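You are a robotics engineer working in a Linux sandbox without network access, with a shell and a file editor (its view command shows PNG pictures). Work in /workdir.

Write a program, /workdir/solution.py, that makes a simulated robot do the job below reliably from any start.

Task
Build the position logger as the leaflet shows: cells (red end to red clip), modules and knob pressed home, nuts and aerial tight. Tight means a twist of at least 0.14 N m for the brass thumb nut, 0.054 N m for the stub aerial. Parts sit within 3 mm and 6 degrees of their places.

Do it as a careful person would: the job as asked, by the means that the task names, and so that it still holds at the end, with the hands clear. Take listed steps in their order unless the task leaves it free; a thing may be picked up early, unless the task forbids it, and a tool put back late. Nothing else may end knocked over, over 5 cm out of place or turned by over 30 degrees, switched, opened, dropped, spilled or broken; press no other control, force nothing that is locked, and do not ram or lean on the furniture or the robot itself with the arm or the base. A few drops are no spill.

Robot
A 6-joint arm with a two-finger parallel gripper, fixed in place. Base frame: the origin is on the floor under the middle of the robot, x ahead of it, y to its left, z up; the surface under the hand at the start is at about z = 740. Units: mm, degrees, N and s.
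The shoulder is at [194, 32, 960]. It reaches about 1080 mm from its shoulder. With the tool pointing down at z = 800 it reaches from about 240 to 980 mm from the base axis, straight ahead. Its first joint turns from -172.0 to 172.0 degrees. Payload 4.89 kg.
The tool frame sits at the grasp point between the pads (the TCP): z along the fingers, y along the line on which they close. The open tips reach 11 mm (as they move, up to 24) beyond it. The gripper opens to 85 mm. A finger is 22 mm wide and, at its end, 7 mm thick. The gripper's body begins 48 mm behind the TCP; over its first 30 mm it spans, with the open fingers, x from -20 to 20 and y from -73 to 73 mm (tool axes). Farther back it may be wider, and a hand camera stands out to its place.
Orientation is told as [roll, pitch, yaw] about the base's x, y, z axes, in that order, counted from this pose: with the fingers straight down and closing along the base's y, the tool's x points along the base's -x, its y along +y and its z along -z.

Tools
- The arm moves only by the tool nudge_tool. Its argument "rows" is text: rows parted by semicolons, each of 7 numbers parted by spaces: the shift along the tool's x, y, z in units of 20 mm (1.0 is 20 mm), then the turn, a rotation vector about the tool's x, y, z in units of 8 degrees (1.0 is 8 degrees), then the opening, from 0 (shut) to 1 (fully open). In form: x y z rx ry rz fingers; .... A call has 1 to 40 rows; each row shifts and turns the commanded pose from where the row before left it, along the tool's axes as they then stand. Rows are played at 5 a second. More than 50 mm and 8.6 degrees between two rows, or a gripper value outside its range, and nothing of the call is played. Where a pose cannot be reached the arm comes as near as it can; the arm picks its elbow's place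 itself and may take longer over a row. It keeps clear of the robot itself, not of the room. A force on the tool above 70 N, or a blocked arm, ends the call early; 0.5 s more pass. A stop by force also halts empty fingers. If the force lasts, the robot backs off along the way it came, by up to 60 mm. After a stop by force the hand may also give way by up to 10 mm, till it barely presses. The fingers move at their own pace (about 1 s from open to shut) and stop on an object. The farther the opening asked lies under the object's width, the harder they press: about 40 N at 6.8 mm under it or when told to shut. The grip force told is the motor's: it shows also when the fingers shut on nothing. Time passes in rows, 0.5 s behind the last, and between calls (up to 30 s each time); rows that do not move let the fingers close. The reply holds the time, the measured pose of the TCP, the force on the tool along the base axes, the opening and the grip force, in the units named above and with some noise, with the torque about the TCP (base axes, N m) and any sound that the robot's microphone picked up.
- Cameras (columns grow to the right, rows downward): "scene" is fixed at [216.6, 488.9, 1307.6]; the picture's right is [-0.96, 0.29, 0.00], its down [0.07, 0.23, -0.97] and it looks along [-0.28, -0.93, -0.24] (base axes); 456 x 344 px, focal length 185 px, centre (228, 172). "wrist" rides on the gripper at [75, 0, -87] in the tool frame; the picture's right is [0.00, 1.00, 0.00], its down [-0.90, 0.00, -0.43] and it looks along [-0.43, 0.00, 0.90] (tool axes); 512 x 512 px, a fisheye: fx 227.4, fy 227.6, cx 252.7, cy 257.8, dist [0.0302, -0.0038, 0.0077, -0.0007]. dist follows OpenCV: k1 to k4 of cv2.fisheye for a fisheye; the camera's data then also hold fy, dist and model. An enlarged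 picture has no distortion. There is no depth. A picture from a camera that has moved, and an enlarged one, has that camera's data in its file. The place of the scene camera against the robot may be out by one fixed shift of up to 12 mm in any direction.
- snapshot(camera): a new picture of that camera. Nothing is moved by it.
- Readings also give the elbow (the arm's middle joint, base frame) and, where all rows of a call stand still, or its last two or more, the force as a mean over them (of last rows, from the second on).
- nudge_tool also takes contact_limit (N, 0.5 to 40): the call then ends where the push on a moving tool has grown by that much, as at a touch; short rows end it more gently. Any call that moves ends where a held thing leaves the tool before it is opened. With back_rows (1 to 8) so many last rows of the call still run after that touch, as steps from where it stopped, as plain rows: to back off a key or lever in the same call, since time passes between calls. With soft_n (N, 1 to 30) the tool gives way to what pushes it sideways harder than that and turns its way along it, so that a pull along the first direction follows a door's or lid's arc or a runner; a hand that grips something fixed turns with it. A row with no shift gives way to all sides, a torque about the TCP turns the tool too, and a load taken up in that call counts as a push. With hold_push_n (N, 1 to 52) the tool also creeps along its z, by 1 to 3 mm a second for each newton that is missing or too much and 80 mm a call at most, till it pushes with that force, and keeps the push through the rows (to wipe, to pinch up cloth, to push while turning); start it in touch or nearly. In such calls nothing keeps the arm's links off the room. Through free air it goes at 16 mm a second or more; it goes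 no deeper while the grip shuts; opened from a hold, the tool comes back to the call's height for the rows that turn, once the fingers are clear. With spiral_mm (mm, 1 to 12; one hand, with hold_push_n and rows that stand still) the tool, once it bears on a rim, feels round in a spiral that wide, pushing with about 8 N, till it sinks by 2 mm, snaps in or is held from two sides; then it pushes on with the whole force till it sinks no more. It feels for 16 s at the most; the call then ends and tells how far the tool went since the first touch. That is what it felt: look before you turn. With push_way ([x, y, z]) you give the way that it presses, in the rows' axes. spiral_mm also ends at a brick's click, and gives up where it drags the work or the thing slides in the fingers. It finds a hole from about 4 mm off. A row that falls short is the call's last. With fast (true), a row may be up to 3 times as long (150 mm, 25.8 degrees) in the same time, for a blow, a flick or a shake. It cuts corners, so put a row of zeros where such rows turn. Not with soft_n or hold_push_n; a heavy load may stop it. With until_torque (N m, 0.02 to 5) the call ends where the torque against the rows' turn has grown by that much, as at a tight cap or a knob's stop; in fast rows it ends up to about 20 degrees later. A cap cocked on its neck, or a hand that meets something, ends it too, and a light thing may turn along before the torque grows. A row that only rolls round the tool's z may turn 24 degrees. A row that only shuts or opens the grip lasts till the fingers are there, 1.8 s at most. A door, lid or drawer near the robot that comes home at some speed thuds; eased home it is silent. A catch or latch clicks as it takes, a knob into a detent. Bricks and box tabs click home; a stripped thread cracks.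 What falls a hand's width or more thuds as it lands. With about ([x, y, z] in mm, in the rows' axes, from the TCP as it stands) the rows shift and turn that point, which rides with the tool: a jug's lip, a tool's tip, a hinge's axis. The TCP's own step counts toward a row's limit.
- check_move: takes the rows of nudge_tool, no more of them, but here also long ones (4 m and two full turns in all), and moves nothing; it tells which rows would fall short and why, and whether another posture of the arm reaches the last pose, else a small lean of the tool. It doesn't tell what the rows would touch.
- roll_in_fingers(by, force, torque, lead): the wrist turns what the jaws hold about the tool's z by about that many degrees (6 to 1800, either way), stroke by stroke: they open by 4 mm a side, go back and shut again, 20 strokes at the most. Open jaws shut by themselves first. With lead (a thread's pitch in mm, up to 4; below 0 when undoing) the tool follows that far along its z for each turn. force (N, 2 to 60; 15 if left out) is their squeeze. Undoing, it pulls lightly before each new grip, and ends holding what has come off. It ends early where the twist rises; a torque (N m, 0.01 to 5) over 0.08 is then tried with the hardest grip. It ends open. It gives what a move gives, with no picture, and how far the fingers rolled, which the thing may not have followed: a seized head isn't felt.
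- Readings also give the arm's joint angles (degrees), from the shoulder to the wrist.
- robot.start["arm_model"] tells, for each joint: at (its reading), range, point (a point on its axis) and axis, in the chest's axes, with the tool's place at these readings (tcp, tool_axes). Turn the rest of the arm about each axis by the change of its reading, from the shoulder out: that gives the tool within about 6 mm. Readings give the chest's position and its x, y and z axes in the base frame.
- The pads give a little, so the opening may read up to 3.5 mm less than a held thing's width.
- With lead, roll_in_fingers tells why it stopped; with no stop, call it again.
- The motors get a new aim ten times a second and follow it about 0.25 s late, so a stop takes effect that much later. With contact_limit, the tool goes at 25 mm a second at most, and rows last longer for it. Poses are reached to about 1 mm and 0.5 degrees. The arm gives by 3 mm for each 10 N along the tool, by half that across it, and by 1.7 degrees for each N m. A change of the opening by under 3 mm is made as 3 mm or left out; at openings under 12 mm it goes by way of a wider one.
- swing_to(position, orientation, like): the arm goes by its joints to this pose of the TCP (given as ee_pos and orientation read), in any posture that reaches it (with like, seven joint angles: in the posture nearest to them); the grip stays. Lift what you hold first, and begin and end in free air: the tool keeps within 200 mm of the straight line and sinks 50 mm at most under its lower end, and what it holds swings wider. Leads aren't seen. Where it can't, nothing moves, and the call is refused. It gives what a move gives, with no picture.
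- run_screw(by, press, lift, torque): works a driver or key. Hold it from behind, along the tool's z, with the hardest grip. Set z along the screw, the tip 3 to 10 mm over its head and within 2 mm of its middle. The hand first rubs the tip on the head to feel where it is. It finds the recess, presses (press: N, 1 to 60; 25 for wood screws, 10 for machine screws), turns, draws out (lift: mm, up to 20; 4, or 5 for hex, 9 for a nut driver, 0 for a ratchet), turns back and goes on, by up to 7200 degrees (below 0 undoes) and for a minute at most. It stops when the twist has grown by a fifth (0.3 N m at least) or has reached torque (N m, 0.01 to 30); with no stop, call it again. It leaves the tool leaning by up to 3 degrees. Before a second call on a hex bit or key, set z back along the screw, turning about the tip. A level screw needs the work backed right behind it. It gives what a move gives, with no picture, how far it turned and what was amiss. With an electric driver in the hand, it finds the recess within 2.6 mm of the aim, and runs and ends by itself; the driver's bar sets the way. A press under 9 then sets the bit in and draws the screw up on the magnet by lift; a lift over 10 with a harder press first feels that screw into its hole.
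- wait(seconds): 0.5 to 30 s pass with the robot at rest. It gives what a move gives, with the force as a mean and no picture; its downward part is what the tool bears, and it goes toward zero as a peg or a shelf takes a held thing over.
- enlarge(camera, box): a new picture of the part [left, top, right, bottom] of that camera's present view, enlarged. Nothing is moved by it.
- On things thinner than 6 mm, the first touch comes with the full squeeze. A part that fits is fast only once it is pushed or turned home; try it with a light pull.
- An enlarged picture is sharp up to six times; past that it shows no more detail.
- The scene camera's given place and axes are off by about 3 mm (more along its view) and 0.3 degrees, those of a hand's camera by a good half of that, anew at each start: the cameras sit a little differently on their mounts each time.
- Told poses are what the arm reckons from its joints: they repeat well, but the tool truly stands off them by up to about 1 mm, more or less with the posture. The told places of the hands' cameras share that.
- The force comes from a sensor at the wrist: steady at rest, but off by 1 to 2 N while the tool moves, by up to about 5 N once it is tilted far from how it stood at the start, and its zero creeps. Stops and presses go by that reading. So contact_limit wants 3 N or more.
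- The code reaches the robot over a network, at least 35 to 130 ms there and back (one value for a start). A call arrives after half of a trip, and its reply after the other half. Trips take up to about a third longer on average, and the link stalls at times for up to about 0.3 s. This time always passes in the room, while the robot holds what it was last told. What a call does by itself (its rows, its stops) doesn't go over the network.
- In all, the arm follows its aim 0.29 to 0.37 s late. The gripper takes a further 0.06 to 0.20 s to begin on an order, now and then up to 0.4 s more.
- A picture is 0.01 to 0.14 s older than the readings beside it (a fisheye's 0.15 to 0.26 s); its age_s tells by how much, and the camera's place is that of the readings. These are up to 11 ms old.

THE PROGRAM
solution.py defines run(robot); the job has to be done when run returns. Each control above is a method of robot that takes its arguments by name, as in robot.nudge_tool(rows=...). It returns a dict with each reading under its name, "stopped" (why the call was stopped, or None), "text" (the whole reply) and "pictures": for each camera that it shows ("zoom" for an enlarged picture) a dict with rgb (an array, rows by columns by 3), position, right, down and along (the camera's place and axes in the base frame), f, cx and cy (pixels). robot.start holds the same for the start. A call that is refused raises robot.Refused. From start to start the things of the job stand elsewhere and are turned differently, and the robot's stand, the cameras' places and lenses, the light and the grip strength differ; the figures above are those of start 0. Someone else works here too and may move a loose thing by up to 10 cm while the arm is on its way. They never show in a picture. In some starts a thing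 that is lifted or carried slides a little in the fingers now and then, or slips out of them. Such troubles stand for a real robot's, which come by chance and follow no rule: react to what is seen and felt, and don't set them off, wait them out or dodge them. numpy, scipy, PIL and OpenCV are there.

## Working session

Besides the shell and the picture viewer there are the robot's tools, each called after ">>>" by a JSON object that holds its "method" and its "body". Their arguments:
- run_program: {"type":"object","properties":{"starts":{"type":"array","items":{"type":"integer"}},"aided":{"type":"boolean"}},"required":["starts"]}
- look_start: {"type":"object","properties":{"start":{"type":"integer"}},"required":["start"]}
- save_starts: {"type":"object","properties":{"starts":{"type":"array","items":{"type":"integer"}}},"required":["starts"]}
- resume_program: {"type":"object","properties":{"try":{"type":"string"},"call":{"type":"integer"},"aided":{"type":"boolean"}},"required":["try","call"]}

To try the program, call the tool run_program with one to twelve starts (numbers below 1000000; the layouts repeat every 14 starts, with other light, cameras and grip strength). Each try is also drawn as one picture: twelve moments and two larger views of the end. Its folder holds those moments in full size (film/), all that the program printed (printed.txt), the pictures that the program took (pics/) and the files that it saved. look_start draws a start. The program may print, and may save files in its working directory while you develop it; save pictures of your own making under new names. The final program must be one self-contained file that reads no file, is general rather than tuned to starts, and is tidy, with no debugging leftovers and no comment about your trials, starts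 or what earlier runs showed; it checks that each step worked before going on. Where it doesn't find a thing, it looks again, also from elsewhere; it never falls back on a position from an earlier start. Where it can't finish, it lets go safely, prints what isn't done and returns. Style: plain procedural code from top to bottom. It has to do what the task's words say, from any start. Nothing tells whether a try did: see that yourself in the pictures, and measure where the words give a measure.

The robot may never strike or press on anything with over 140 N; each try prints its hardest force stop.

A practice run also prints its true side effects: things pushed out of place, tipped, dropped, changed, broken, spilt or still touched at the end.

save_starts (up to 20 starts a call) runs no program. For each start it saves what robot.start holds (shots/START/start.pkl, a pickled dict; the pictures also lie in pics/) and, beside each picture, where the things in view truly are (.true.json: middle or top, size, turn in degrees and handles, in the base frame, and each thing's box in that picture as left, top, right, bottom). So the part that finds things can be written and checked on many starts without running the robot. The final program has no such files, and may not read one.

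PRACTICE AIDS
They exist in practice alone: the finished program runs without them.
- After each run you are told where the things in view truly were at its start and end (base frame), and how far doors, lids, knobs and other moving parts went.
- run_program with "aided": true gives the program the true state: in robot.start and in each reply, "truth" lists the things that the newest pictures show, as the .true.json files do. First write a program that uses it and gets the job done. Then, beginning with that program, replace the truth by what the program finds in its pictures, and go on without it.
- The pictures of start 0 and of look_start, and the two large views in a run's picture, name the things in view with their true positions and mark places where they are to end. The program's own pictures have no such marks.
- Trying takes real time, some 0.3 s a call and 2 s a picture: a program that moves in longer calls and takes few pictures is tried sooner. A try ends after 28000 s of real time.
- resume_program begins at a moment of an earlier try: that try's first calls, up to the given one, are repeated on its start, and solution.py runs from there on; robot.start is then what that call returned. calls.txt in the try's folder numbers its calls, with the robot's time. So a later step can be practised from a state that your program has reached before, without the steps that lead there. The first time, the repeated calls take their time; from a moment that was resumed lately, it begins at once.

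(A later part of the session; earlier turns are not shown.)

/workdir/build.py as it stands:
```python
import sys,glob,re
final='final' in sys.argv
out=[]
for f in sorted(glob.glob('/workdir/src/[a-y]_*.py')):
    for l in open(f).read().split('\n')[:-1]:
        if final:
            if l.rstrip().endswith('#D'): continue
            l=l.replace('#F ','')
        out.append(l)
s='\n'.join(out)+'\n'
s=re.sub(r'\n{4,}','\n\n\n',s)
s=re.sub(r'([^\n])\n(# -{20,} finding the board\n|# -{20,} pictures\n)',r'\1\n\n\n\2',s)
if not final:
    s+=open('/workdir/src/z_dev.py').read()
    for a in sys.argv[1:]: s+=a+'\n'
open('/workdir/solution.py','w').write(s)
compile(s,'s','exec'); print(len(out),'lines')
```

```bash
cd /workdir && cat runs/033_start100/out.txt | cut -c1-260
```

```text
1212 1973s STEP 16 nut real 5 
1224 1988s identify [  22.13 -222.64  750.07] nut [  22.3 -222.5  749.5] tilt 90 s617 e0.48 c1.91 lead 454 [o001]
1224 1988s set down: tilt 0.00 lean -30.00 room 1.65 at [-152.  -31.  750.] 
1224 1988s pick lean 60.10 width 19.10 opening 27.10 cost 7.18 grasp [-14.15   0.    28.01] 
1225 1988s !! check 10 would fall short: row 9, 10 (row 9: the arm would meet the robot's body; short by 3.0 mm and 4.0 degrees; no clear posture reaches the last pose from  [-110.   29.  133.  130.   36.   53.] 
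1226 1988s !! check 10 would fall short: row 9, 10 (row 9: the arm would meet the robot's body; short by 6.0 mm and 2.0 degrees; no clear posture reaches the last pose from  [-110.   27.  133.  128.   36.   53.] 
1227 1988s !! check 13 would fall short: row 12, 13 (row 12: the arm would meet the robot's body; short by 9.0 mm and 2.0 degrees; no clear posture reaches the last pose fro [-110.   25.  133.  126.   36.   53.] 
1227 1988s TROUBLE the arm finds no way there 
1238 2000s identify [  22.29 -222.51  749.62] nut [  22.2 -222.5  749.5] tilt 89 s612 e0.47 c1.92 lead 243 [o002]
1238 2000s set down: tilt 0.00 lean 60.00 room 2.09 at [-152.  -31.  750.] 
1238 2000s pick lean 29.43 width 19.10 opening 27.10 cost 5.10 grasp [-18.51   0.    23.65] 
1245 2010s gap 18.70 F [1.9, 1.1, 2.2] 
1246 2011s set down: tilt 0.00 lean 60.00 room 2.38 at [-152.  -31.  750.] 
1249 2017s in hand nut slide -0.44 y 0.41 turn -2.56 edge 0.40 gap 18.70 [o003]
1252 2028s down 0.59 touch [-3.2, -0.4, -4.0] 
1264 2043s identify [-152.26  -29.92  757.65] nut [-152.9  -29.6  757.1] tilt 1 s728 e0.50 c2.37 lead 126 [o004]
1264 2043s pick lean 0.00 width 19.10 opening 27.10 cost 1.41 grasp [ 0.    0.   28.61] 
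1274 2056s gap 20.30 F [0.0, 0.1, 0.7] 
1278 2061s in hand nut slide 1.52 y 0.20 turn 3.06 edge 0.35 gap 20.30 [o005]
1286 2072s    touch w-0.00 [-0.24 -0.18  8.14] F [-0.3, 0.4, 0.2] gap 19.10 
1287 2079s    spiral [ 0.06 -0.68  7.74] F [-3.8, -1.4, 0.8] gap 18.70 the tool went since the first touch: [-0.5, -0.3, -0.3] stopped in row 4: it sank and bears again, or is held from two sides; the commanded pose is now the measured o 
1290 2085s    free [ 0.06  1.02 11.94] F [-0.2, 0.2, -0.2] gap 18.70 
1293 2087s in hand nut slide 1.30 y 0.19 turn 4.28 edge 0.35 gap 18.70 [o006]
1298 2094s    touch w0.60 [ 0.06 -0.48  8.24] F [-0.4, -0.2, -0.1] gap 18.70 
1299 2100s    spiral [ 0.16 -0.68  7.94] F [0.7, -0.1, -0.4] gap 18.70 the tool went since the first touch: [-0.3, -0.1, -0.2] stopped in row 4: it sank and bears again, or is held from two sides; the commanded pose is now the measured o 
1302 2106s    free [ 0.36 -0.68 10.64] F [-0.4, 0.4, -0.9] gap 18.70 
1302 2106s TROUBLE the nut did not enter its seat 
1303 2107s set down: tilt 0.00 lean 0.00 room 5.09 at [-152.  -31.  750.] 
1306 2111s in hand nut slide 0.63 y 0.42 turn 4.36 edge 0.32 gap 18.70 [o007]
1308 2118s down 2.35 touch [-0.3, 0.0, 0.4] 
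1320 2132s identify [-151.97  -31.48  759.38] nut [-151.8  -31.   757.3] tilt 1 s745 e0.52 c2.37 lead 130 [o008]
1320 2132s pick lean 0.00 width 19.10 opening 27.10 cost 1.42 grasp [ 0.    0.   28.61] 
1330 2145s gap 20.30 F [-0.5, -0.3, -0.3] 
1334 2152s in hand nut slide 0.28 y 0.41 turn 2.76 edge 0.41 gap 20.30 [o009]
1339 2160s    touch w-0.10 [-0.14  0.32  5.34] F [-0.6, -0.2, -0.1] gap 18.70 
1340 2162s    light [-0.04  0.32  5.34] F [-1.3, 1.5, 6.6] gap 18.70 
1341 2164s    unload [-0.04  0.32  5.34] F [-0.7, 0.3, 2.1] gap 18.70 
1342 2228s roll [ 95.56 -59.58 819.15] 29.20 ['fingers rolled: 1060.0'] 
1343 2291s roll [ 95.96 -59.58 817.75] 29.20 ['fingers rolled: 900.0'] 
1344 2291s !! roll_in_fingers the twist at the wrist rose to the torque asked for [] [ 95.06 -59.98 817.65] [-0.5, 0.4, -0.3] 29.20 
1344 2326s roll [ 95.06 -59.98 817.65] 29.20 ['fingers rolled: 239.0', 'stopped: the twist at the wrist rose to the torque asked for'] 
1355 2338s seated nut [0.19 0.7  0.37] turned 0.46 edge 0.55 col 2.36 snap False [o010]
1355 2338s STEP 17 nut real 793 
1361 2346s END 17 
```

View /workdir/runs/033_start100/film.png

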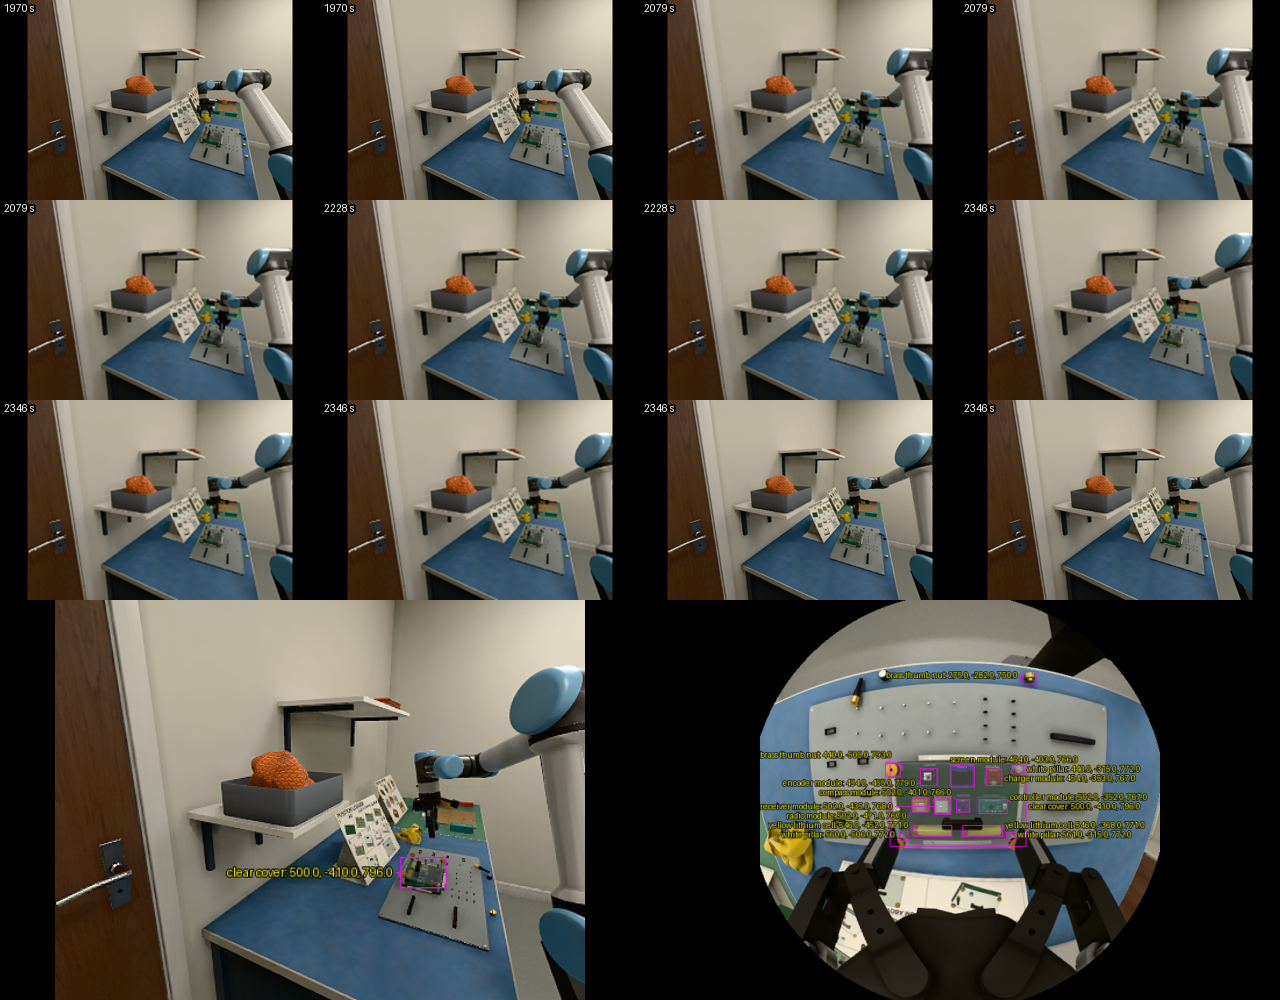

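```bash
cd /workdir && cat src/a_geometry.py src/b_world.py src/c_camera.py
```

```text
import re
import types
from contextlib import suppress

import cv2
import numpy as np
from scipy import ndimage
from scipy.optimize import least_squares
from scipy.spatial.transform import Rotation

S = types.SimpleNamespace()
X, Y, Z = np.eye(3)

# ---------------------------------------------------------------- the kit
# Board frame: u along the labels, v towards the cell holders, z as in the base frame.
TABLE, TRAY, BOARD = 740.0, 750.0, 759.5
TABLE_FRONT, LEAFLET_FOOT = -255, 115
TRAY_OUTLINE = (0, -55, 620, 300)
PADS = {  # middle u, v, module width, depth, colour
    "radio": (61.0, 2.0, 26, 22, "yellow"),
    "receiver": (23.8, 2.0, 26, 26, "white"),
    "compass": (-10.3, 2.0, 20, 22, "purple"),
    "controller": (-58.5, 2.0, 46, 22, "teal"),
    "encoder": (45.0, -46.2, 24, 26, "black"),
    "screen": (-8.3, -46.2, 35, 33, "blue"),
    "charger": (-58.5, -46.2, 22, 24, "red"),
}
PLUGS = {  # width of the plug under each module
    "radio": 15.3, "receiver": 17.8, "compass": 12.8, "controller": 25.5,
    "encoder": 20.3, "screen": 22.9, "charger": 15.3,
}
CELL_SEATS = [(-42, 47), (42, 47)]
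STUDS = [(-95, 60), (95, 60), (95, -60), (-95, -60)]
AERIAL_POST, HANDLE = (92.5, 3.4), (-8, 22)
# Middle u, v, width, depth and top of what is fixed to the tray, then of the board and what it bears.
HOLDERS = ([(170, v, width, 13, 756) for v, width in ((45, 19), (-15, 24), (-75, 21))]
           + [(245, v, width, 13, 756) for v, width in ((45, 32), (-15, 29), (-75, 21), (-140, 27))]
           + [(u, v, 4, 4, 758.5) for u in (5, 47, 89, 131) for v in (-117, -167)]
           + [(180, v, 4, 4, 758.5) for v in (-127, -173)]
           + [(u, v, 6, 4, 757) for u in (-94, -46) for v in (-104.5, -127.5, -150.5, -173.5)]
           + [(-215, v, 100, 10, 762) for v in (10, -120)])
FITTINGS = ([(0, 0, 210, 140, BOARD), (0, 0, 124, 158, BOARD), (0, 0, 228, 84, BOARD)]
            + [(u, v, 0.65 * width + 2, 9, 767.5) for u, v, width, _, _ in PADS.values()]
            + [(u, v, 68, 12, 762) for u, v in CELL_SEATS]
            + [(u + side, v, 8, 24, 770.5) for u, v in CELL_SEATS for side in (-24, 24)]
            + [(u + side, v, 3, 16, 776.5) for u, v in CELL_SEATS for side in (-34, 34)]
            + [(u, v, 5, 5, 794.5) for u, v in STUDS + [AERIAL_POST]])


# ---------------------------------------------------------------- geometry
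def rot(axis, degrees):
    return Rotation.from_rotvec(np.multiply.outer(np.radians(degrees), axis)).as_matrix()


def unit(v):
    return v / (np.linalg.norm(v, axis=-1, keepdims=True) + 1e-12)


def angle(a, b):
    return np.degrees(np.arccos(np.clip(np.sum(a * b, -1), -1, 1)))


def heading(v):
    return np.degrees(np.arctan2(v[..., 1], v[..., 0]))


def tool_axes(rpy):
    return Rotation.from_euler("xyz", rpy, degrees=True).as_matrix() @ np.diag([-1.0, 1, -1])


def world(u, v, z):
    """Board frame to base frame."""
    return np.stack(np.broadcast_arrays(u, v, z), -1) @ S.board_axes.T + S.board_origin


def on_board(points):
    """Base frame to board frame."""
    return (points - S.board_origin) @ S.board_axes


def set_board(x, y, lift, yaw):
    S.board = np.array([x, y, lift, yaw])
    S.board_origin, S.board_axes = S.board[:3], rot(Z, yaw)




# ---------------------------------------------------------------- the heights of things on the table
GRID_U, GRID_V = np.meshgrid(np.arange(-460, 521), np.arange(-400, 401))


def rectangle(u, v, width, depth):
    return (abs(GRID_U - u) <= width / 2) & (abs(GRID_V - v) <= depth / 2)


def cells_of(points):
    """Row and column in the height maps of points given in the board frame."""
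    return np.clip(points[..., 1] + 400.5, 0, 800).astype(int), np.clip(points[..., 0] + 460.5, 0, 980).astype(int)


def kit_heights():
    heights = np.full(GRID_U.shape, TABLE, np.float32)
    for *outline, top in [(*TRAY_OUTLINE, TRAY)] + HOLDERS + FITTINGS:
        heights[rectangle(*outline)] = top
    return heights


def grown(image, radius):
    disc = cv2.getStructuringElement(cv2.MORPH_ELLIPSE, (2 * radius + 1,) * 2)
    return cv2.dilate(image.astype(np.float32), disc).astype(image.dtype)


def with_parts(heights, parts):
    heights = heights.copy()
    for part in parts:
        model = S.models[part.kind]
        points = on_board(np.r_[model.points, model.edges] @ part.axes.T + part.origin)
        np.maximum.at(heights, cells_of(points), points[:, 2])
    return heights


def update_heights(without=None):
    """Sets the maps: what parts may rest on, and what the fingers and the rest of the hand must clear."""
    ground = with_parts(S.kit, S.fitted)
    S.support = -grown(-ground, 5), grown(ground, 8)
    S.heights = np.maximum(with_parts(ground, [part for part in S.loose if part is not without]), S.clutter)
    S.near_heights, S.wide_heights = grown(S.heights, 2), grown(S.heights, 10)


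def height_over(heights, points):
    local = on_board(points)
    return local[..., 2] - heights[cells_of(local)]
# ---------------------------------------------------------------- pictures
def calibrated(picture, mount=None):
    """The picture with its camera's place and axes put right by the mount error."""
    mount = S.mount if mount is None else mount
    told = np.array([picture["right"], picture["down"], picture["along"]])
    axes = Rotation.from_rotvec(mount[3:], degrees=True).as_matrix() @ told
    return dict(picture, axes=axes, eye=picture["position"] - S.camera_shift + mount[:3] @ told)


def project(view, points):
    local = (points - view["eye"]) @ view["axes"].T
    flat, depth = local[..., :2], local[..., 2:]
    if "dist" in view:
        radius = np.linalg.norm(flat, axis=-1, keepdims=True) + 1e-9
        theta = np.arctan2(radius, depth)
        flat = flat / radius * theta * np.polyval([*view["dist"][::-1], 1], theta**2)
    else:
        flat = flat / np.maximum(depth, 1)
    return flat * view["f"] + [view["cx"], view["cy"]]


def sample(image, pixels):
    flat = np.ascontiguousarray(pixels, np.float32).reshape(-1, pixels.shape[-2], 2)
    values = cv2.remap(image, flat, None, cv2.INTER_LINEAR)
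    return values.reshape(pixels.shape[:-1] + image.shape[2:])


def inside(pixels, margin=2):
    return ((pixels > margin) & (pixels < 511 - margin)).all(-1)


def chroma(rgb):
    logs = np.log(rgb.astype(np.float32) + 20)
    return np.stack([logs[..., 0] - logs[..., 1], logs[..., 2] - logs[..., 1]], -1)


# ---------------------------------------------------------------- finding the board
def board_template(step, yaw):
    """Chroma of the board from above, with a mask, on a grid along the base's axes."""
    paint = dict(green=(5, 105, 55), yellow=(200, 155, 15), white=(200, 200, 195), purple=(105, 30, 140),
                 teal=(5, 130, 120), black=(20, 20, 20), blue=(10, 70, 165), red=(185, 30, 20))
    x = np.arange(-135, 135.1, step)
    u, v, _ = np.moveaxis(np.stack(np.broadcast_arrays(x, x[:, None], 0), -1) @ rot(Z, yaw), -1, 0)
    image = np.full(u.shape + (3,), 150, np.float32)
    image[(abs(u) < 105) & (abs(v) < 70)] = paint["green"]
    image[(abs(abs(u) - 42) < 34) & (abs(v - 47) < 7)] = paint["black"]
    for pu, pv, width, depth, colour in PADS.values():
        image[(abs(u - pu) < width / 2 + 1.5) & (abs(v - pv) < depth / 2 + 1.5)] = paint[colour]
        image[(abs(u - pu) < width / 3) & (abs(v - pv) < 5)] = paint["black"]
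    return chroma(image)


def match_board(view, middle, span, step, yaws):
    """Best match of the board within span of middle: score, x, y, yaw."""
    offsets = np.arange(-span - 135, span + 135.1, step)
    grid = np.stack(np.broadcast_arrays(middle[0] + offsets, middle[1] + offsets[:, None], BOARD), -1)
    image = chroma(sample(view["rgb"], project(view, grid)))
    image[..., 0] = np.where(image[..., 1] - image[..., 0] < 1.1, image[..., 0], image[..., 0] / 2)
    found = []
    for yaw in yaws:
        scores = cv2.matchTemplate(image, board_template(step, yaw), cv2.TM_CCOEFF_NORMED)
        _, score, _, (column, row) = cv2.minMaxLoc(np.nan_to_num(scores, posinf=0))
        found.append((score, middle[0] - span + column * step, middle[1] - span + row * step, yaw))
    return max(found)


def pad_outlines():
    """Points on the white frames round the sockets and the directions across the frames."""
    points, across = [], []
    for name, (u, v, width, depth, _) in PADS.items():
        half = np.array([width + 2.8, depth + 2.8, 0]) / 2
        for normal in (X, Y, -X, -Y) if name != "receiver" else ():
            for s in np.linspace(-0.8, 0.8, 7):
                points.append([u, v, BOARD] + (normal + s * np.cross(Z, normal)) * half)
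                across.append(normal)
    return np.array(points), np.array(across)


def fit_board(pictures):
    """Fits the board's place, and the camera's mount with it, to the white frames.

    Returns the share of the frames' points that agree with the fit."""
    points, across = pad_outlines()
    guess = np.r_[S.board, S.mount]
    spread = np.array([1e3, 1e3, 5, 1e3, 3, 3, 3, 0.5, 0.5, 0.5])

    def pixels(values, picture, local):
        return project(calibrated(picture, values[4:]), local @ rot(Z, values[3]).T + values[:3])

    for span in (4.0, 2.0, 1.0):
        steps = np.linspace(-span, span, 41)
        seen = []
        for picture in pictures:
            white = cv2.GaussianBlur(picture["rgb"].min(-1).astype(np.float32), (0, 0), 0.7)
            lines = pixels(guess, picture, points[:, None] + steps[:, None] * across[:, None])
            profile = sample(white, lines)
            peak = np.clip(profile.argmax(1), 1, 39)
            rows = np.arange(len(points))
            good = inside(lines).all(1) & (profile[rows, peak] > profile.min(1) + 12) & (abs(peak - 20) < 19)
            along = pixels(guess, picture, points + np.cross(Z, across)) - lines[:, 20]
            seen.append((picture, good, lines[rows, peak][good], unit(along[good, ::-1] * [1, -1])))

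        def misfit(values):
            errors = [((pixels(values, p, points[good]) - at) * normal).sum(1) for p, good, at, normal in seen]
            return np.concatenate(errors + [(values - np.r_[guess[:2], 0, guess[3], np.zeros(6)]) / spread])

        result = least_squares(misfit, guess, loss="cauchy", f_scale=span / 2)
        guess = result.x
    share = (abs(result.fun) < 0.8).sum() / len(points) / len(pictures)
    if share > 0.3:
        set_board(*guess[:4])
        S.mount = guess[4:]
    return share
```

```bash
cd /workdir && cat src/g_survey.py; cat rp.py
```

```text
# ---------------------------------------------------------------- finding the board and the loose parts
PICTURE_LEVEL = np.where(rectangle(*TRAY_OUTLINE), TRAY, TABLE) + 3
# Aim u, v, side and lean of the views that calibrate the camera.
BOARD_VIEWS = ((0, -15, 0, 0), (0, -15, -80, 25), (-90, -15, 0, 12), (0, -15, 0, 35),
               (0, -90, 0, 12), (90, -15, 0, 12), (0, -15, 80, 25), (0, -15, 150, 10))
# The u and the v at which each pass of a survey aims its views.
SURVEY_PASSES = ((range(-220, 341, 140), (-200, -65, 70)), (range(-330, 421, 125), (110, -10, -130, -230)))


def sight_board():
    """The board's rough place, from one clear picture or two that agree. Till then the hand only turns on the spot."""
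    sightings = []
    for roll in (None, 80, 160, -80, -160):
        if roll:
            joints = posture(S.point, S.axes)[0]
            rolled = posture(S.point, axes_at(np.r_[joints[0], 0, 90, 90, 90, roll]))[0]
            follow([(S.point, axes_at(between)) for between in np.linspace(joints, rolled, 41)[1:]], 45, 4)
        for camera in ("wrist",) if roll else ("wrist", "scene"):
            picture = act("snapshot", camera=camera)["pictures"][camera]
            score, x, y, _ = match_board(calibrated(picture), SHOULDER, 1100, 6, range(0, 360, 15))
            note("sighting", camera, score, x, y)  #D
            agreed = any(score + other > 0.9 and np.hypot(x - ox, y - oy) < 50 for other, ox, oy in sightings)
            if score > 0.62 or agreed:
                return x, y
            sightings.append((score, x, y))
    raise Trouble("the board is not in sight")


def locate_board():
    """Finds the board, and calibrates the hand's camera on it."""
    x, y = sight_board()
    set_board(x, y, 0, heading(np.array([x, y]) - SHOULDER[:2]) - 90)
    view = calibrated(look(world(0, -30, TRAY), 380, S.board[3] + 90, 15, 330))
    score, x, y, yaw = match_board(view, (x, y), 120, 3, range(0, 360, 6))
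    note("board", score, x, y, yaw)  #D
    if score < 0.5:
        raise Trouble("the board is not where it seemed to be")
    set_board(x, y, 0, yaw)
    pictures = [look(world(u, v, BOARD), 270, yaw + 90 + side, lean, 135, 10) for u, v, side, lean in BOARD_VIEWS]
    view = calibrated(pictures[0])
    _, x, y, yaw = match_board(view, (x, y), 15, 1.5, yaw + np.arange(-6, 6.1))
    set_board(x, y, 0, yaw)
    share = fit_board(pictures)
    note("board", share, S.board, S.mount)  #D
    if share < 0.3:
        raise Trouble("the board's printed frames do not show clearly")
    tray = sample(view["rgb"], project(view, world(*np.mgrid[-20:130:3, -130:-90:3], TRAY)))
    grey = np.median(tray.reshape(-1, 3), 0)
    S.white_balance = grey.mean() / grey
    return True


def flattened(view):
    """The view laid onto the height maps' grid: its chromas and brightness, and where it is valid."""
    pixels = project(view, world(GRID_U, GRID_V, PICTURE_LEVEL))
    rgb = cv2.GaussianBlur(sample(balanced(view["rgb"]), pixels), (0, 0), 0.7)
    valid = clear_of_fingers(view, pixels) & (GRID_V > TABLE_FRONT + 5)
    return np.dstack([chroma(rgb), np.log(rgb.max(-1) + 20)]), valid


def foreground(looks, valid):
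    """Where something other than the table, the tray and its holders shows."""
    tray = rectangle(*TRAY_OUTLINE)
    hue, light = looks[..., :2], looks[..., 2]
    coloured, dark = np.ones_like(valid), light < 4.5
    for area, usual, spread in ((tray, (0, 0), 0.19), (~tray, TABLE_HUE, 0.22)):
        alike = valid & area & (np.linalg.norm(hue - usual, axis=-1) < 0.25) & (light > 4.7)
        usual = np.median(hue[alike], 0) if alike.sum() > 500 else usual
        coloured &= (np.linalg.norm(hue - usual, axis=-1) > spread) | ~grown(area, 6)
    black = dark & (np.linalg.norm(hue, axis=-1) < 0.45)
    bright = (light - cv2.medianBlur((light * 40).astype(np.uint8), 31) / 40 > 0.17) & ~grown(~valid, 8)
    found = (coloured | black | bright) & valid & ~S.board_area & ~(dark & grown((S.kit > TRAY) & tray, 5))
    rim = grown(tray, 9) & grown(~tray, 13)
    return np.where(rim, grown(~grown(~(grown(found, 1)), 4), 3), found)


def outline_in(view, part):
    """The cells of the grid that a part hides in this view."""
    eye, corners = on_board(view["eye"]), on_board(S.models[part.kind].corners @ part.axes.T + part.origin)
    shadows = [eye + (corners - eye) * (eye[2] - level) / (eye[2] - corners[:, 2:]) for level in (TABLE, TRAY + 3)]
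    hull = cv2.convexHull(np.column_stack(cells_of(np.concatenate(shadows))[::-1]).astype(np.int32))
    return grown(cv2.fillConvexPoly(np.zeros(GRID_U.shape, np.uint8), hull, 1), 5) > 0


def spots_in(tile):
    """The patches of a tile's foreground, each with how unfit it is to aim at and its middle."""
    solid = cv2.morphologyEx(tile.found.astype(np.uint8), cv2.MORPH_CLOSE, np.ones((3, 3)))
    solid = cv2.morphologyEx(solid, cv2.MORPH_OPEN, np.ones((3, 3)))
    count, labels, stats, middles = cv2.connectedComponentsWithStats(solid)
    cut = np.unique(labels[tile.rim])
    spots = []
    for i in range(1, count):
        if 40 < stats[i, cv2.CC_STAT_AREA] < 4000:
            u, v = middles[i] - [460, 400]
            foot = world(u, v, PICTURE_LEVEL[cells_of(np.array([u, v]))])
            sight = unit(tile.view["eye"] - foot)
            ray = foot + np.arange(60)[:, None] * sight
            unfit = angle(sight, Z) + 50 * (i in cut) + 1500 / stats[i, cv2.CC_STAT_AREA]
            spots.append((unfit, ray[(height_over(S.support[0], ray) > 7).argmax()]))
    return spots


def take_tile(u, v):
    """A view of the table round a place, laid onto the grid, and its looks."""
    view = calibrated(look(world(u, v, TRAY), 290, S.board[3] + 90, 12, 137, 25))
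    looks, valid = flattened(view)
    return types.SimpleNamespace(view=view, valid=valid, found=foreground(looks, valid), rim=grown(~valid, 2)), looks


def board_tile():
    """A tile whose foreground is what has come onto the board since the last part was fitted."""
    (tile, looks), square = take_tile(0, -10), np.ones((3, 3))
    before = S.board_looks = looks if S.board_looks is None else S.board_looks
    change = np.maximum(looks - cv2.dilate(before, square), cv2.erode(before, square) - looks).max(-1)
    tile.found = (change > 0.2) & tile.valid & grown(S.board_area, 15)
    return tile


def clutter_heights(tiles):
    """Slopes that rise over the big things beside the tray, and over what was not seen behind it."""
    seen = np.any([tile.valid for tile in tiles], 0)
    big = np.any([grown(~grown(~tile.found, 14), 18) & tile.found for tile in tiles], 0) & ~rectangle(*TRAY_OUTLINE)
    unknown = ~seen & ((GRID_V > LEAFLET_FOOT) | (GRID_U > 340) & (GRID_V > 0))
    strays = np.any([tile.found for tile in tiles], 0)
    labels = cv2.connectedComponents((strays | unknown).astype(np.uint8))[1]
    area = np.isin(labels, np.unique(labels[unknown | big])) & (labels > 0)
    depth = cv2.distanceTransform(area.astype(np.uint8), cv2.DIST_L2, 5)
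    return np.where(area, np.minimum(TABLE + 15 + 1.2 * depth, np.where(GRID_U > 340, 800, 1020)), 0).astype(np.float32)


def handle_of(cover):
    return placed("handle", cover.axes, cover.origin + cover.axes @ [*HANDLE, 0])


def measure_cover(handle):
    """The cover's pose, given its handle's: wide views tell which way round it lies, and how it is turned."""
    views = close_views(handle.middle, 150, 290)
    planar = np.eye(6)[[0, 1, 2, 5]]
    level = rot(Z, heading(handle.axes[:, 0])) if handle.axes[2, 2] > 0.998 else handle.axes
    twins = [refine("cover", views, turn, handle.middle - turn @ [*HANDLE, 0], planar)
             for turn in (level, level @ rot(Z, 180))]
    cover = max(twins, key=lambda pose: pose.edge)
    note("cover twins", [(round(t.score), round(t.edge, 2)) for t in twins], (handle.middle - cover.middle) @ cover.axes, keep=(views, cover))  #D
    origin = handle.middle - cover.axes @ (S.models["handle"].middle + [*HANDLE, 0])
    return placed("cover", cover.axes, origin) if cover.edge > 0.18 else None


def identify(middle, kinds, thorough):
    """Looks closely at a place; returns the part of one of these kinds that lies there, if any."""
    views = close_views(middle, 44 if len(kinds) > 1 or kinds[0] in ("cell", "aerial", "cover") else 40)
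    poses = [measure("handle" if kind == "cover" else kind, views, middle, thorough) for kind in kinds]
    pose = max(poses, key=lambda pose: pose.score)
    note("identify", on_board(middle), describe(pose), keep=(views, pose))  #D
    if not convincing(pose):
        return None
    if pose.kind == "handle":
        return measure_cover(pose)
    return pose


def is_new(part):
    return part and all(np.linalg.norm(part.middle - other.middle) > 7 for other in S.loose + S.fitted)


def missing_kinds():
    have = [part.kind for part in S.loose + S.fitted]
    return [kind for kind in dict.fromkeys(S.kinds) if have.count(kind) < S.kinds.count(kind)]


def survey():
    """Looks over the board, the tray and the table round it until every part is known.

    A second pass looks from other places, and at what lies on the loose cover as well."""
    for second, (columns, rows) in enumerate(SURVEY_PASSES):
        board, tiles = board_tile(), []
        for u, v in [(u, v) for i, v in enumerate(rows) for u in columns[::(-1)**i]]:
            with suppress(OutOfReach):
                tiles.append(take_tile(u, v)[0])
        S.loose = [part for part in S.loose
                   if any((tile.found & outline_in(tile.view, part)).sum() > 40 for tile in tiles + [board])]
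        explained, tried = S.loose + S.fitted, []
        while True:
            for part in explained:
                shape = handle_of(part) if second and part.kind == "cover" else part
                for tile in tiles + [board] * any(part is other for other in S.loose):
                    tile.found &= ~outline_in(tile.view, shape)
            spots = [(unfit, middle) for tile in tiles + [board] for unfit, middle in spots_in(tile)
                     if all(np.linalg.norm(middle - other) > 12 for other in tried)]
            if not spots or not missing_kinds() or len(tried) > 40:
                break
            tried.append(min(spots, key=lambda spot: spot[0])[1])
            explained = []
            with suppress(OutOfReach):
                part = identify(tried[-1], missing_kinds(), False)
                explained = [part] if is_new(part) else []
            S.loose += explained
        S.clutter = clutter_heights(tiles)
        update_heights()
        note("survey", len(tried), missing_kinds(), keep=(tiles,))  #D
        if not missing_kinds():
            break
    S.survey_due = False


def aim_at(part):
    return handle_of(part).middle + 6 * Z if part.kind == "cover" else part.middle


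def find(kind, seat):
    """A loose part of this kind, freshly measured.

    One at the seat, last moved or on the board comes first, then an upright one near the board."""
    for _ in range(3):
        if S.survey_due:
            survey()
        S.survey_due = True
        known = [part for part in S.loose if part.kind == kind]
        if not known:
            continue
        old = min(known, key=lambda part: (np.linalg.norm(part.middle - world(*seat)) > 60, part is not S.last_moved,
                                           not S.board_area[cells_of(on_board(part.middle))], part.axes[2, 2] < 0.9,
                                           np.linalg.norm(part.middle - S.board_origin)))
        part = identify(aim_at(old), [kind], True)
        if part and np.linalg.norm(part.middle - old.middle) > 12:
            part = identify(aim_at(part), [kind], True)
        S.loose = [other for other in S.loose if other is not old]
        if is_new(part):
            S.loose.append(part)
            S.survey_due = False
            update_heights()
            return part
    raise Trouble(f"no {kind} was found")
"""replay of run logs"""
import glob,json,pickle,time,os,sys
for f in sorted(glob.glob('/workdir/src/[a-i]_*.py')): exec(compile(''.join('\n' if l.rstrip().endswith('#D') else l.replace('#F ','') for l in open(f)),f,'exec'))
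from mont import mont
np.set_printoptions(precision=2,suppress=True,linewidth=200)
S.paints={k:paint_table(v) for k,v in PAINTS.items()}
class M(dict):
    def __missing__(self,k): self[k]=build_model(SOLIDS[k]); return self[k]
S.models=M(); S.kit=kit_heights(); S.kinds=[k for k,_ in STEPS]
S.board_area = grown((S.kit >= BOARD) & rectangle(0, 0, 240, 170), 5)
def state(run,step=0):
    kept,calls=pickle.load(open(f'/workdir/runs/{run}/step{step}.pkl','rb'))
    kept['clutter']=cv2.imdecode(kept['clutter'],-1).astype(np.float32); vars(S).update(kept); update_heights()
def fits(run,tag=None,kind=None,calls=None):
    state(run)
    d=f'/workdir/runs/{run}'
    idx={}
    for f in glob.glob(d+'/pics/*_zoom.json'):
        idx[int(os.path.basename(f).split('_')[0])]=f[:-5]+'.png'
    shots=[int(l.split()[0]) for l in open(d+'/calls.txt') if 'enlarge' in l]
    files=[idx[k] for k in sorted(idx)]
    idx=dict(zip(shots[::-1],files[::-1])); ks=sorted(idx)
    for call,t,views,pose,held,meas in pickle.load(open(d+'/fits.pkl','rb')):
        if tag and not t.startswith(tag) or kind and pose['kind'] not in kind.split() or calls and call not in calls: continue
        mine=[k for k in ks if k<=call][-len(views):]
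        V=[dict(v,rgb=cv2.imread(idx[k])[:,:,::-1].copy()) for v,k in zip(views,mine)]
        yield types.SimpleNamespace(call=call,tag=t,views=V,pose=types.SimpleNamespace(**pose),held=held and types.SimpleNamespace(**held),tool=meas)
def draw(view,pose,half=None,size=300,kind=None):
    m=S.models[kind or pose.kind]; c=project(view,pose.middle); half=half or min((m.radius+5)*view['f']/np.linalg.norm(pose.middle-view['eye']),256); k=size/2/half
    im=cv2.warpAffine(view['rgb'][:,:,::-1].copy(),np.array([[k,0,size/2-k*c[0]],[0,k,size/2-k*c[1]]]),(size,size),flags=cv2.INTER_CUBIC)
    e=visible(m,unit(view['eye']-pose.middle)@pose.axes)[1]>0
    for p in ((project(view,m.edges[e]@pose.axes.T+pose.origin)-c)*k+size/2)[::2]: cv2.circle(im,(int(p[0]*4),int(p[1]*4)),3,(255,0,255),-1,cv2.LINE_AA,2)
    return im
def describe(p):
    return f"{p.kind} {on_board(p.middle).round(1)} tilt {angle(p.axes[:, 2], Z):.0f} s{p.score:.0f} e{p.edge:.2f} c{p.colour:.2f} lead {getattr(p,'lead',0):.0f}"
def shots(run):
    d=f'/workdir/runs/{run}'
    files=sorted(glob.glob(d+'/pics/*_zoom.json'),key=lambda f:int(os.path.basename(f).split('_')[0]))
    calls=[int(l.split()[0]) for l in open(d+'/calls.txt') if 'enlarge' in l]
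    return dict(zip(calls[::-1],files[::-1]))
def view_of(run,call):
    f=shots(run)[call]; j={k:np.array(v) for k,v in json.load(open(f)).items()}
    return calibrated(dict(j,f=float(j['f']),cx=float(j['cx']),cy=float(j['cy']),rgb=cv2.imread(f[:-5]+'.png')[:,:,::-1].copy()))
```

```bash
cd /workdir && python build.py final && python undefined.py; grep -n "note(\|#D\|#F\|DEV\|NO_OVER\|dev_" solution.py; awk 'length>120' solution.py | wc -l; cp solution.py v/solution_034.py; rm -rf v/src_034; cp -r src v/src_034; cat src/e_fit.py | head -330
```

```text
1714 lines
undefined []
unused ['run']
S never set set() S never read set()
0
# ---------------------------------------------------------------- measuring a part's pose
TABLE_HUE = (-0.45, 0.3)


def balanced(rgb):
    """Colours as they would be with a neutral tray of brightness 150."""
    rgb = rgb * S.white_balance
    return np.minimum(rgb * (150 / max(np.median(rgb.max(-1)), 100)), 255).astype(np.float32)


def clear_of_fingers(view, pixels):
    x, y = np.moveaxis((pixels - [view["cx"], view["cy"]]) / view["f"], -1, 0)
    return inside(pixels) & ((y < 0.135) | (abs(x) < 0.23) & (y < 0.42))


def evidence(view, model, middle, span, masked=True):
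    """A patch of the view round middle: how well each spot suits each paint, and its edges."""
    if "colours" not in view:
        view["colours"] = balanced(view["rgb"])
    along = unit(middle - view["eye"])
    right = unit(np.cross(view["axes"][1], along))
    axes = np.array([right, np.cross(along, right), along])
    distance = np.linalg.norm(middle - view["eye"])
    step = max(0.25, distance / view["f"] * 0.8)
    offsets = np.arange(-int(span / step), int(span / step) + 1) * step
    pixels = project(view, middle + offsets[:, None] * axes[0] + offsets[:, None, None] * axes[1])
    valid = clear_of_fingers(view, pixels) if masked else inside(pixels)
    valid[[0, -1]] = valid[:, [0, -1]] = False
    rgb = sample(view["colours"], pixels)

    whole = view["colours"][::4, ::4]
    far = np.linalg.norm(np.moveaxis(np.mgrid[:512:4, :512:4][::-1], 0, -1) - project(view, middle), axis=-1)
    around = whole[far > min((model.radius + 2) * view["f"] / distance, 230)]
    hues = chroma(around)
    off_hue = np.minimum(np.linalg.norm(hues, axis=-1), np.linalg.norm(hues - TABLE_HUE, axis=-1))
    bare = (around.max(-1) > 95) & (off_hue < 0.3)
    background, ground = (colour_table(np.concatenate([c, c, c * 0.75, c * 0.5]), 0.7) + 3e-6
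                          for c in (around, np.r_[around[bare], [[150, 150, 150]]]))
    bins = colour_bins(rgb)
    likelihoods = [np.mean([S.paints[p] for p in mix.split()], 0) for mix in model.paints]
    ratios = [np.maximum(like / background, np.minimum(like / ground, 3)) for like in likelihoods]
    layers = [np.clip(np.log(ratio + 0.1), -2, 2.5).astype(np.float32)[bins] for ratio in ratios]

    logs = cv2.GaussianBlur(np.log(rgb + 30), (0, 0), 0.8)
    gx, gy = (cv2.Sobel(logs, cv2.CV_32F, *order) / 8 for order in ((1, 0), (0, 1)))
    cos, sin = (gx * gx - gy * gy).sum(-1), (2 * gx * gy).sum(-1)
    power = np.hypot(cos, sin) + 1e-9
    strength = power / (cv2.dilate(power, np.ones((5, 5))) + 0.002)
    layers += [cos / power * strength, sin / power * strength]
    solid = cv2.erode(valid.astype(np.uint8), np.ones((5, 5)))
    return types.SimpleNamespace(eye=view["eye"], axes=axes, f=distance / step, step=step, size=len(offsets),
                                 layers=np.array(layers) * solid, cover=valid.mean())


def blurred(patch, blur):
    """The patch's layers as one flat array, softened over blur mm."""
    layers = np.array([cv2.GaussianBlur(layer, (0, 0), blur / patch.step) for layer in patch.layers])
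    layers[-2:] *= np.hypot(1, blur / patch.step)
    layers[-2:] /= np.maximum(np.hypot(*layers[-2:]), 1)
    return layers.ravel()


def scorer(model, patches, blur, thin, near=None):
    """A function that scores many poses of the model's middle against the patches.

    It uses one in thin of the samples. With near, they show as they do in that pose."""
    maps = [blurred(patch, blur) for patch in patches]
    exact = [near and visible(model, unit(patch.eye - near[1]) @ near[0]) for patch in patches]

    def score(axes, middles, parts=False):
        total = np.zeros((4, len(axes)))
        for patch, flat, seen in zip(patches, maps, exact):
            if seen:
                faces, edges = (np.flatnonzero(weights)[::thin] for weights in seen)
                face_weights, edge_weights = seen[0][faces], seen[1][edges]
            else:
                faces = edges = slice(None, None, thin)
                sight = (np.einsum("hi,hij->hj", patch.eye - middles, axes) @ model.sights.T).argmax(1)
                face_weights, edge_weights = model.faces_seen[:, faces][sight], model.edges_seen[:, edges][sight]
            turn = (patch.axes @ axes).astype(np.float32).transpose(1, 0, 2)
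            shift = ((middles - patch.eye) @ patch.axes.T).astype(np.float32).T[..., None]

            def spots(points):
                x, y, z = turn @ (points - model.middle).T.astype(np.float32) + shift
                column, row = (np.clip(a / z * np.float32(patch.f) + patch.size / 2, 0, patch.size - 1).astype(np.int32)
                               for a in (x, y))
                return row * patch.size + column

            area = patch.size**2
            total[0] += (flat[spots(model.points[faces]) + model.paint[faces] * area] * face_weights).sum(1)
            tx, ty = turn[:2] @ model.tangents[edges].T.astype(np.float32)
            at = spots(model.edges[edges]) + len(model.paints) * area
            match = (flat[at] * (ty * ty - tx * tx) - flat[at + area] * 2 * tx * ty) / (tx * tx + ty * ty + 1e-6)
            total[1] += (match * edge_weights).sum(1)
            total[2] += face_weights.sum(-1)
            total[3] += edge_weights.sum(-1)
        return total if parts else (total[0] + 4 * (total[1] - 0.25 * total[3])) * thin / len(patches)

    return score


def climb(model, score, axes, middles, spread, rounds, children, freedom=np.eye(6)):
    """Improves many poses at once by trying small random changes along the rows of freedom."""
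    rng = np.random.default_rng(len(axes))
    best = score(axes, middles)
    for size in np.geomspace(spread, spread / 3, rounds):
        steps = rng.normal(size=(len(axes), children, len(freedom))) * size @ freedom
        turns = Rotation.from_rotvec(steps[..., 3:].reshape(-1, 3) * 1.5 / model.radius).as_matrix()
        new_axes = turns.reshape(len(axes), children, 3, 3) @ axes[:, None]
        new_middles = middles[:, None] + steps[..., :3]
        scores = score(new_axes.reshape(-1, 3, 3), new_middles.reshape(-1, 3)).reshape(len(axes), children)
        pick = np.arange(len(axes)), scores.argmax(1)
        gain = scores[pick] > best
        axes = np.where(gain[:, None, None], new_axes[pick], axes)
        middles = np.where(gain[:, None], new_middles[pick], middles)
        best = np.maximum(best, scores[pick])
    order = np.argsort(-best)
    return axes[order], middles[order], best[order]


def distinct(model, axes, middles, count):
    """The first count poses that differ from each other."""
    kept = []
    columns = slice(2, 3) if model.round else slice(0, 3)
    for i in range(len(axes)):
        if all(abs(axes[i] - axes[j])[:, columns].max() > 0.25 or np.linalg.norm(middles[i] - middles[j]) > 4
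               for j in kept):
            kept.append(i)
        if len(kept) == count:
            break
    return axes[kept], middles[kept]


def polish(model, patches, axes, middle, freedom=np.eye(6)):
    """The exact pose near a rough one, by a cloud of trials that shrinks round the best."""
    rng = np.random.default_rng(1)
    spread = np.eye(len(freedom)) * 0.6
    for blur, thin in ((0.6, 3), (0.3, 2)):
        score = scorer(model, patches, blur, thin, (axes, middle))
        for _ in range(7):
            trials = rng.normal(size=(90, len(freedom))) @ spread
            steps = trials @ freedom
            turns = Rotation.from_rotvec(steps[:, 3:] * 1.5 / model.radius).as_matrix()
            best = np.argsort(-score(turns @ axes, middle + steps[:, :3]))[:15]
            step = steps[best].mean(0)
            axes, middle = Rotation.from_rotvec(step[3:] * 1.5 / model.radius).as_matrix() @ axes, middle + step[:3]
            spread = np.linalg.cholesky(0.6 * trials[best].T @ trials[best] / 15 + 0.3 * spread.T @ spread).T
    score = scorer(model, patches, 0.3, 1, (axes, middle))
    colour, edge, area, length = score(axes[None], middle[None], True)[:, 0]
    return types.SimpleNamespace(axes=axes, middle=middle, origin=middle - axes @ model.middle, colour=colour / area,
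                                 edge=edge / length, score=score(axes[None], middle[None])[0])


def frames(ups):
    """Rotations whose z axes are ups, with level y axes."""
    level = unit(np.cross(Z, ups) + 1e-6 * Y)
    return np.stack([np.cross(level, ups), level, ups], -1)


def resting(model, score):
    """The score with a penalty for poses that sink into the ground or float above it."""
    def total(axes, middles):
        corners = (model.corners[::1 + 2 * model.round] - model.middle) @ axes.transpose(0, 2, 1) + middles[:, None]
        sunk, afloat = (height_over(heights, corners).min(1) for heights in S.support)
        return score(axes, middles) - 20 * np.maximum(-sunk - 1.5, 0) - 8 * np.clip(afloat - 1.5, 0, 5)

    return total


def face_the_dot(pose, views):
    """Turns the receiver, whose top is otherwise square, so that its solder dot is in its place."""
    steps = np.linspace(-1.2, 1.2, 13)
    disc = np.array([[1.5 + x, 1 + y, 16.1] for x in steps for y in steps if np.hypot(x, y) < 1.25])
    twins = pose.axes @ rot(Z, [0, 90, 180, 270])
    spots = disc @ twins.transpose(0, 2, 1) + pose.origin
    contrast = sum(sample(view["rgb"].mean(-1), project(view, spots)).std(1) for view in views)
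    pose.axes = twins[contrast.argmax()]
    pose.lead = 100 * (contrast.max() / np.sort(contrast)[-2] - 1)


def measure(kind, views, middle, thorough=True):
    """The pose of a part of this kind near middle that suits the views best."""
    model = S.models[kind]
    patches = [evidence(view, model, middle, model.radius + 14) for view in views]
    axes = frames(directions(200 if model.round else 110))
    if not model.round:
        axes = (axes[:, None] @ rot(Z, np.arange(0, 360, 15))).reshape(-1, 3, 3)

    grid = middle + np.mgrid[-10:11:2, -10:11:2, -10:11:2].reshape(3, -1).T
    weight = 0
    for patch in patches:
        like = cv2.GaussianBlur(np.maximum(patch.layers[:-2].max(0), 0), (0, 0), model.radius / 2.5 / patch.step)
        local = (grid - patch.eye) @ patch.axes.T
        weight = weight + sample(like, local[:, :2] / local[:, 2:] * patch.f + patch.size // 2)
    starts = np.array([grid[weight.argmax()], middle])
    if model.round:
        starts = np.r_[starts, starts[0] + 4 * directions(12), starts[0] + model.radius / 2 * directions(8)]
    sights = (np.einsum("vi,hij->hvj", [unit(p.eye - middle) for p in patches], axes) @ model.sights.T).argmax(-1)
    centres = model.faces_seen @ (model.points - model.middle) / model.faces_seen.sum(1, keepdims=True)
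    middles = (starts[:, None] - np.einsum("hij,hj->hi", axes, centres[sights].mean(1))).reshape(-1, 3)
    axes = np.tile(axes, (len(starts), 1, 1))

    score = resting(model, scorer(model, patches, 1.5, len(model.points) // 150 | 1))
    order = np.argsort(-score(axes, middles))[:160 if thorough else 50]
    axes, middles, _ = climb(model, score, axes[order], middles[order], 2.0, 7, 8)
    score = resting(model, scorer(model, patches, 0.8, len(model.points) // 300 | 1))
    axes, middles, _ = climb(model, score, *distinct(model, axes, middles, 16 if thorough else 6), 1.2, 8, 20)
    if model.round:
        twins, pivot = rot(X, [0, 180]), model.middle
    else:
        twins, pivot = np.r_[rot(Z, [0, 90, 180, 270]), rot(Z, [0, 90, 180, 270]) @ rot(X, 180)], 11.2 * Z
    shifts = (twins - np.eye(3)) @ (model.middle - pivot) @ axes[0].T
    axes, middles = np.r_[axes[:4], axes[0] @ twins], np.r_[middles[:4], middles[0] + shifts]
    axes, middles, _ = climb(model, score, axes, middles, 0.8, 6, 20)
    poses = [polish(model, patches, *pose) for pose in zip(*distinct(model, axes, middles, 4 if thorough else 1))]
    for pose in poses:
        pose.score += resting(model, lambda *_: 0)(pose.axes[None], pose.middle[None])[0]
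    poses.sort(key=lambda pose: -pose.score)
    rivals = [p.score for p in poses if abs(p.axes - poses[0].axes)[:, 2 if model.round else 0].max() > 0.6]
    poses[0].kind, poses[0].lead = kind, poses[0].score - max(rivals, default=0)
    if kind == "receiver" and poses[0].axes[2, 2] > 0.9:
        face_the_dot(poses[0], views)
    return poses[0]




def refine(kind, views, axes, middle, freedom=np.eye(6), masked=True):
    """The pose of a part that is known to stand within a few mm of this one."""
    model = S.models[kind]
    patches = [evidence(view, model, middle, model.radius + 12, masked) for view in views]
    score = scorer(model, patches, 1.0, len(model.points) // 400 | 1)
    found = climb(model, score, np.tile(axes, (10, 1, 1)), np.tile(middle, (10, 1)), 2.5, 8, 16, freedom)
    pose = polish(model, patches, found[0][0], found[1][0], freedom)
    pose.kind = kind
    return pose


def placed(kind, axes, origin):
    return types.SimpleNamespace(kind=kind, axes=axes, origin=origin, middle=origin + axes @ S.models[kind].middle)


def convincing(pose):
    return pose.edge > 0.36 and pose.colour > 0.1 and pose.score > 150
```

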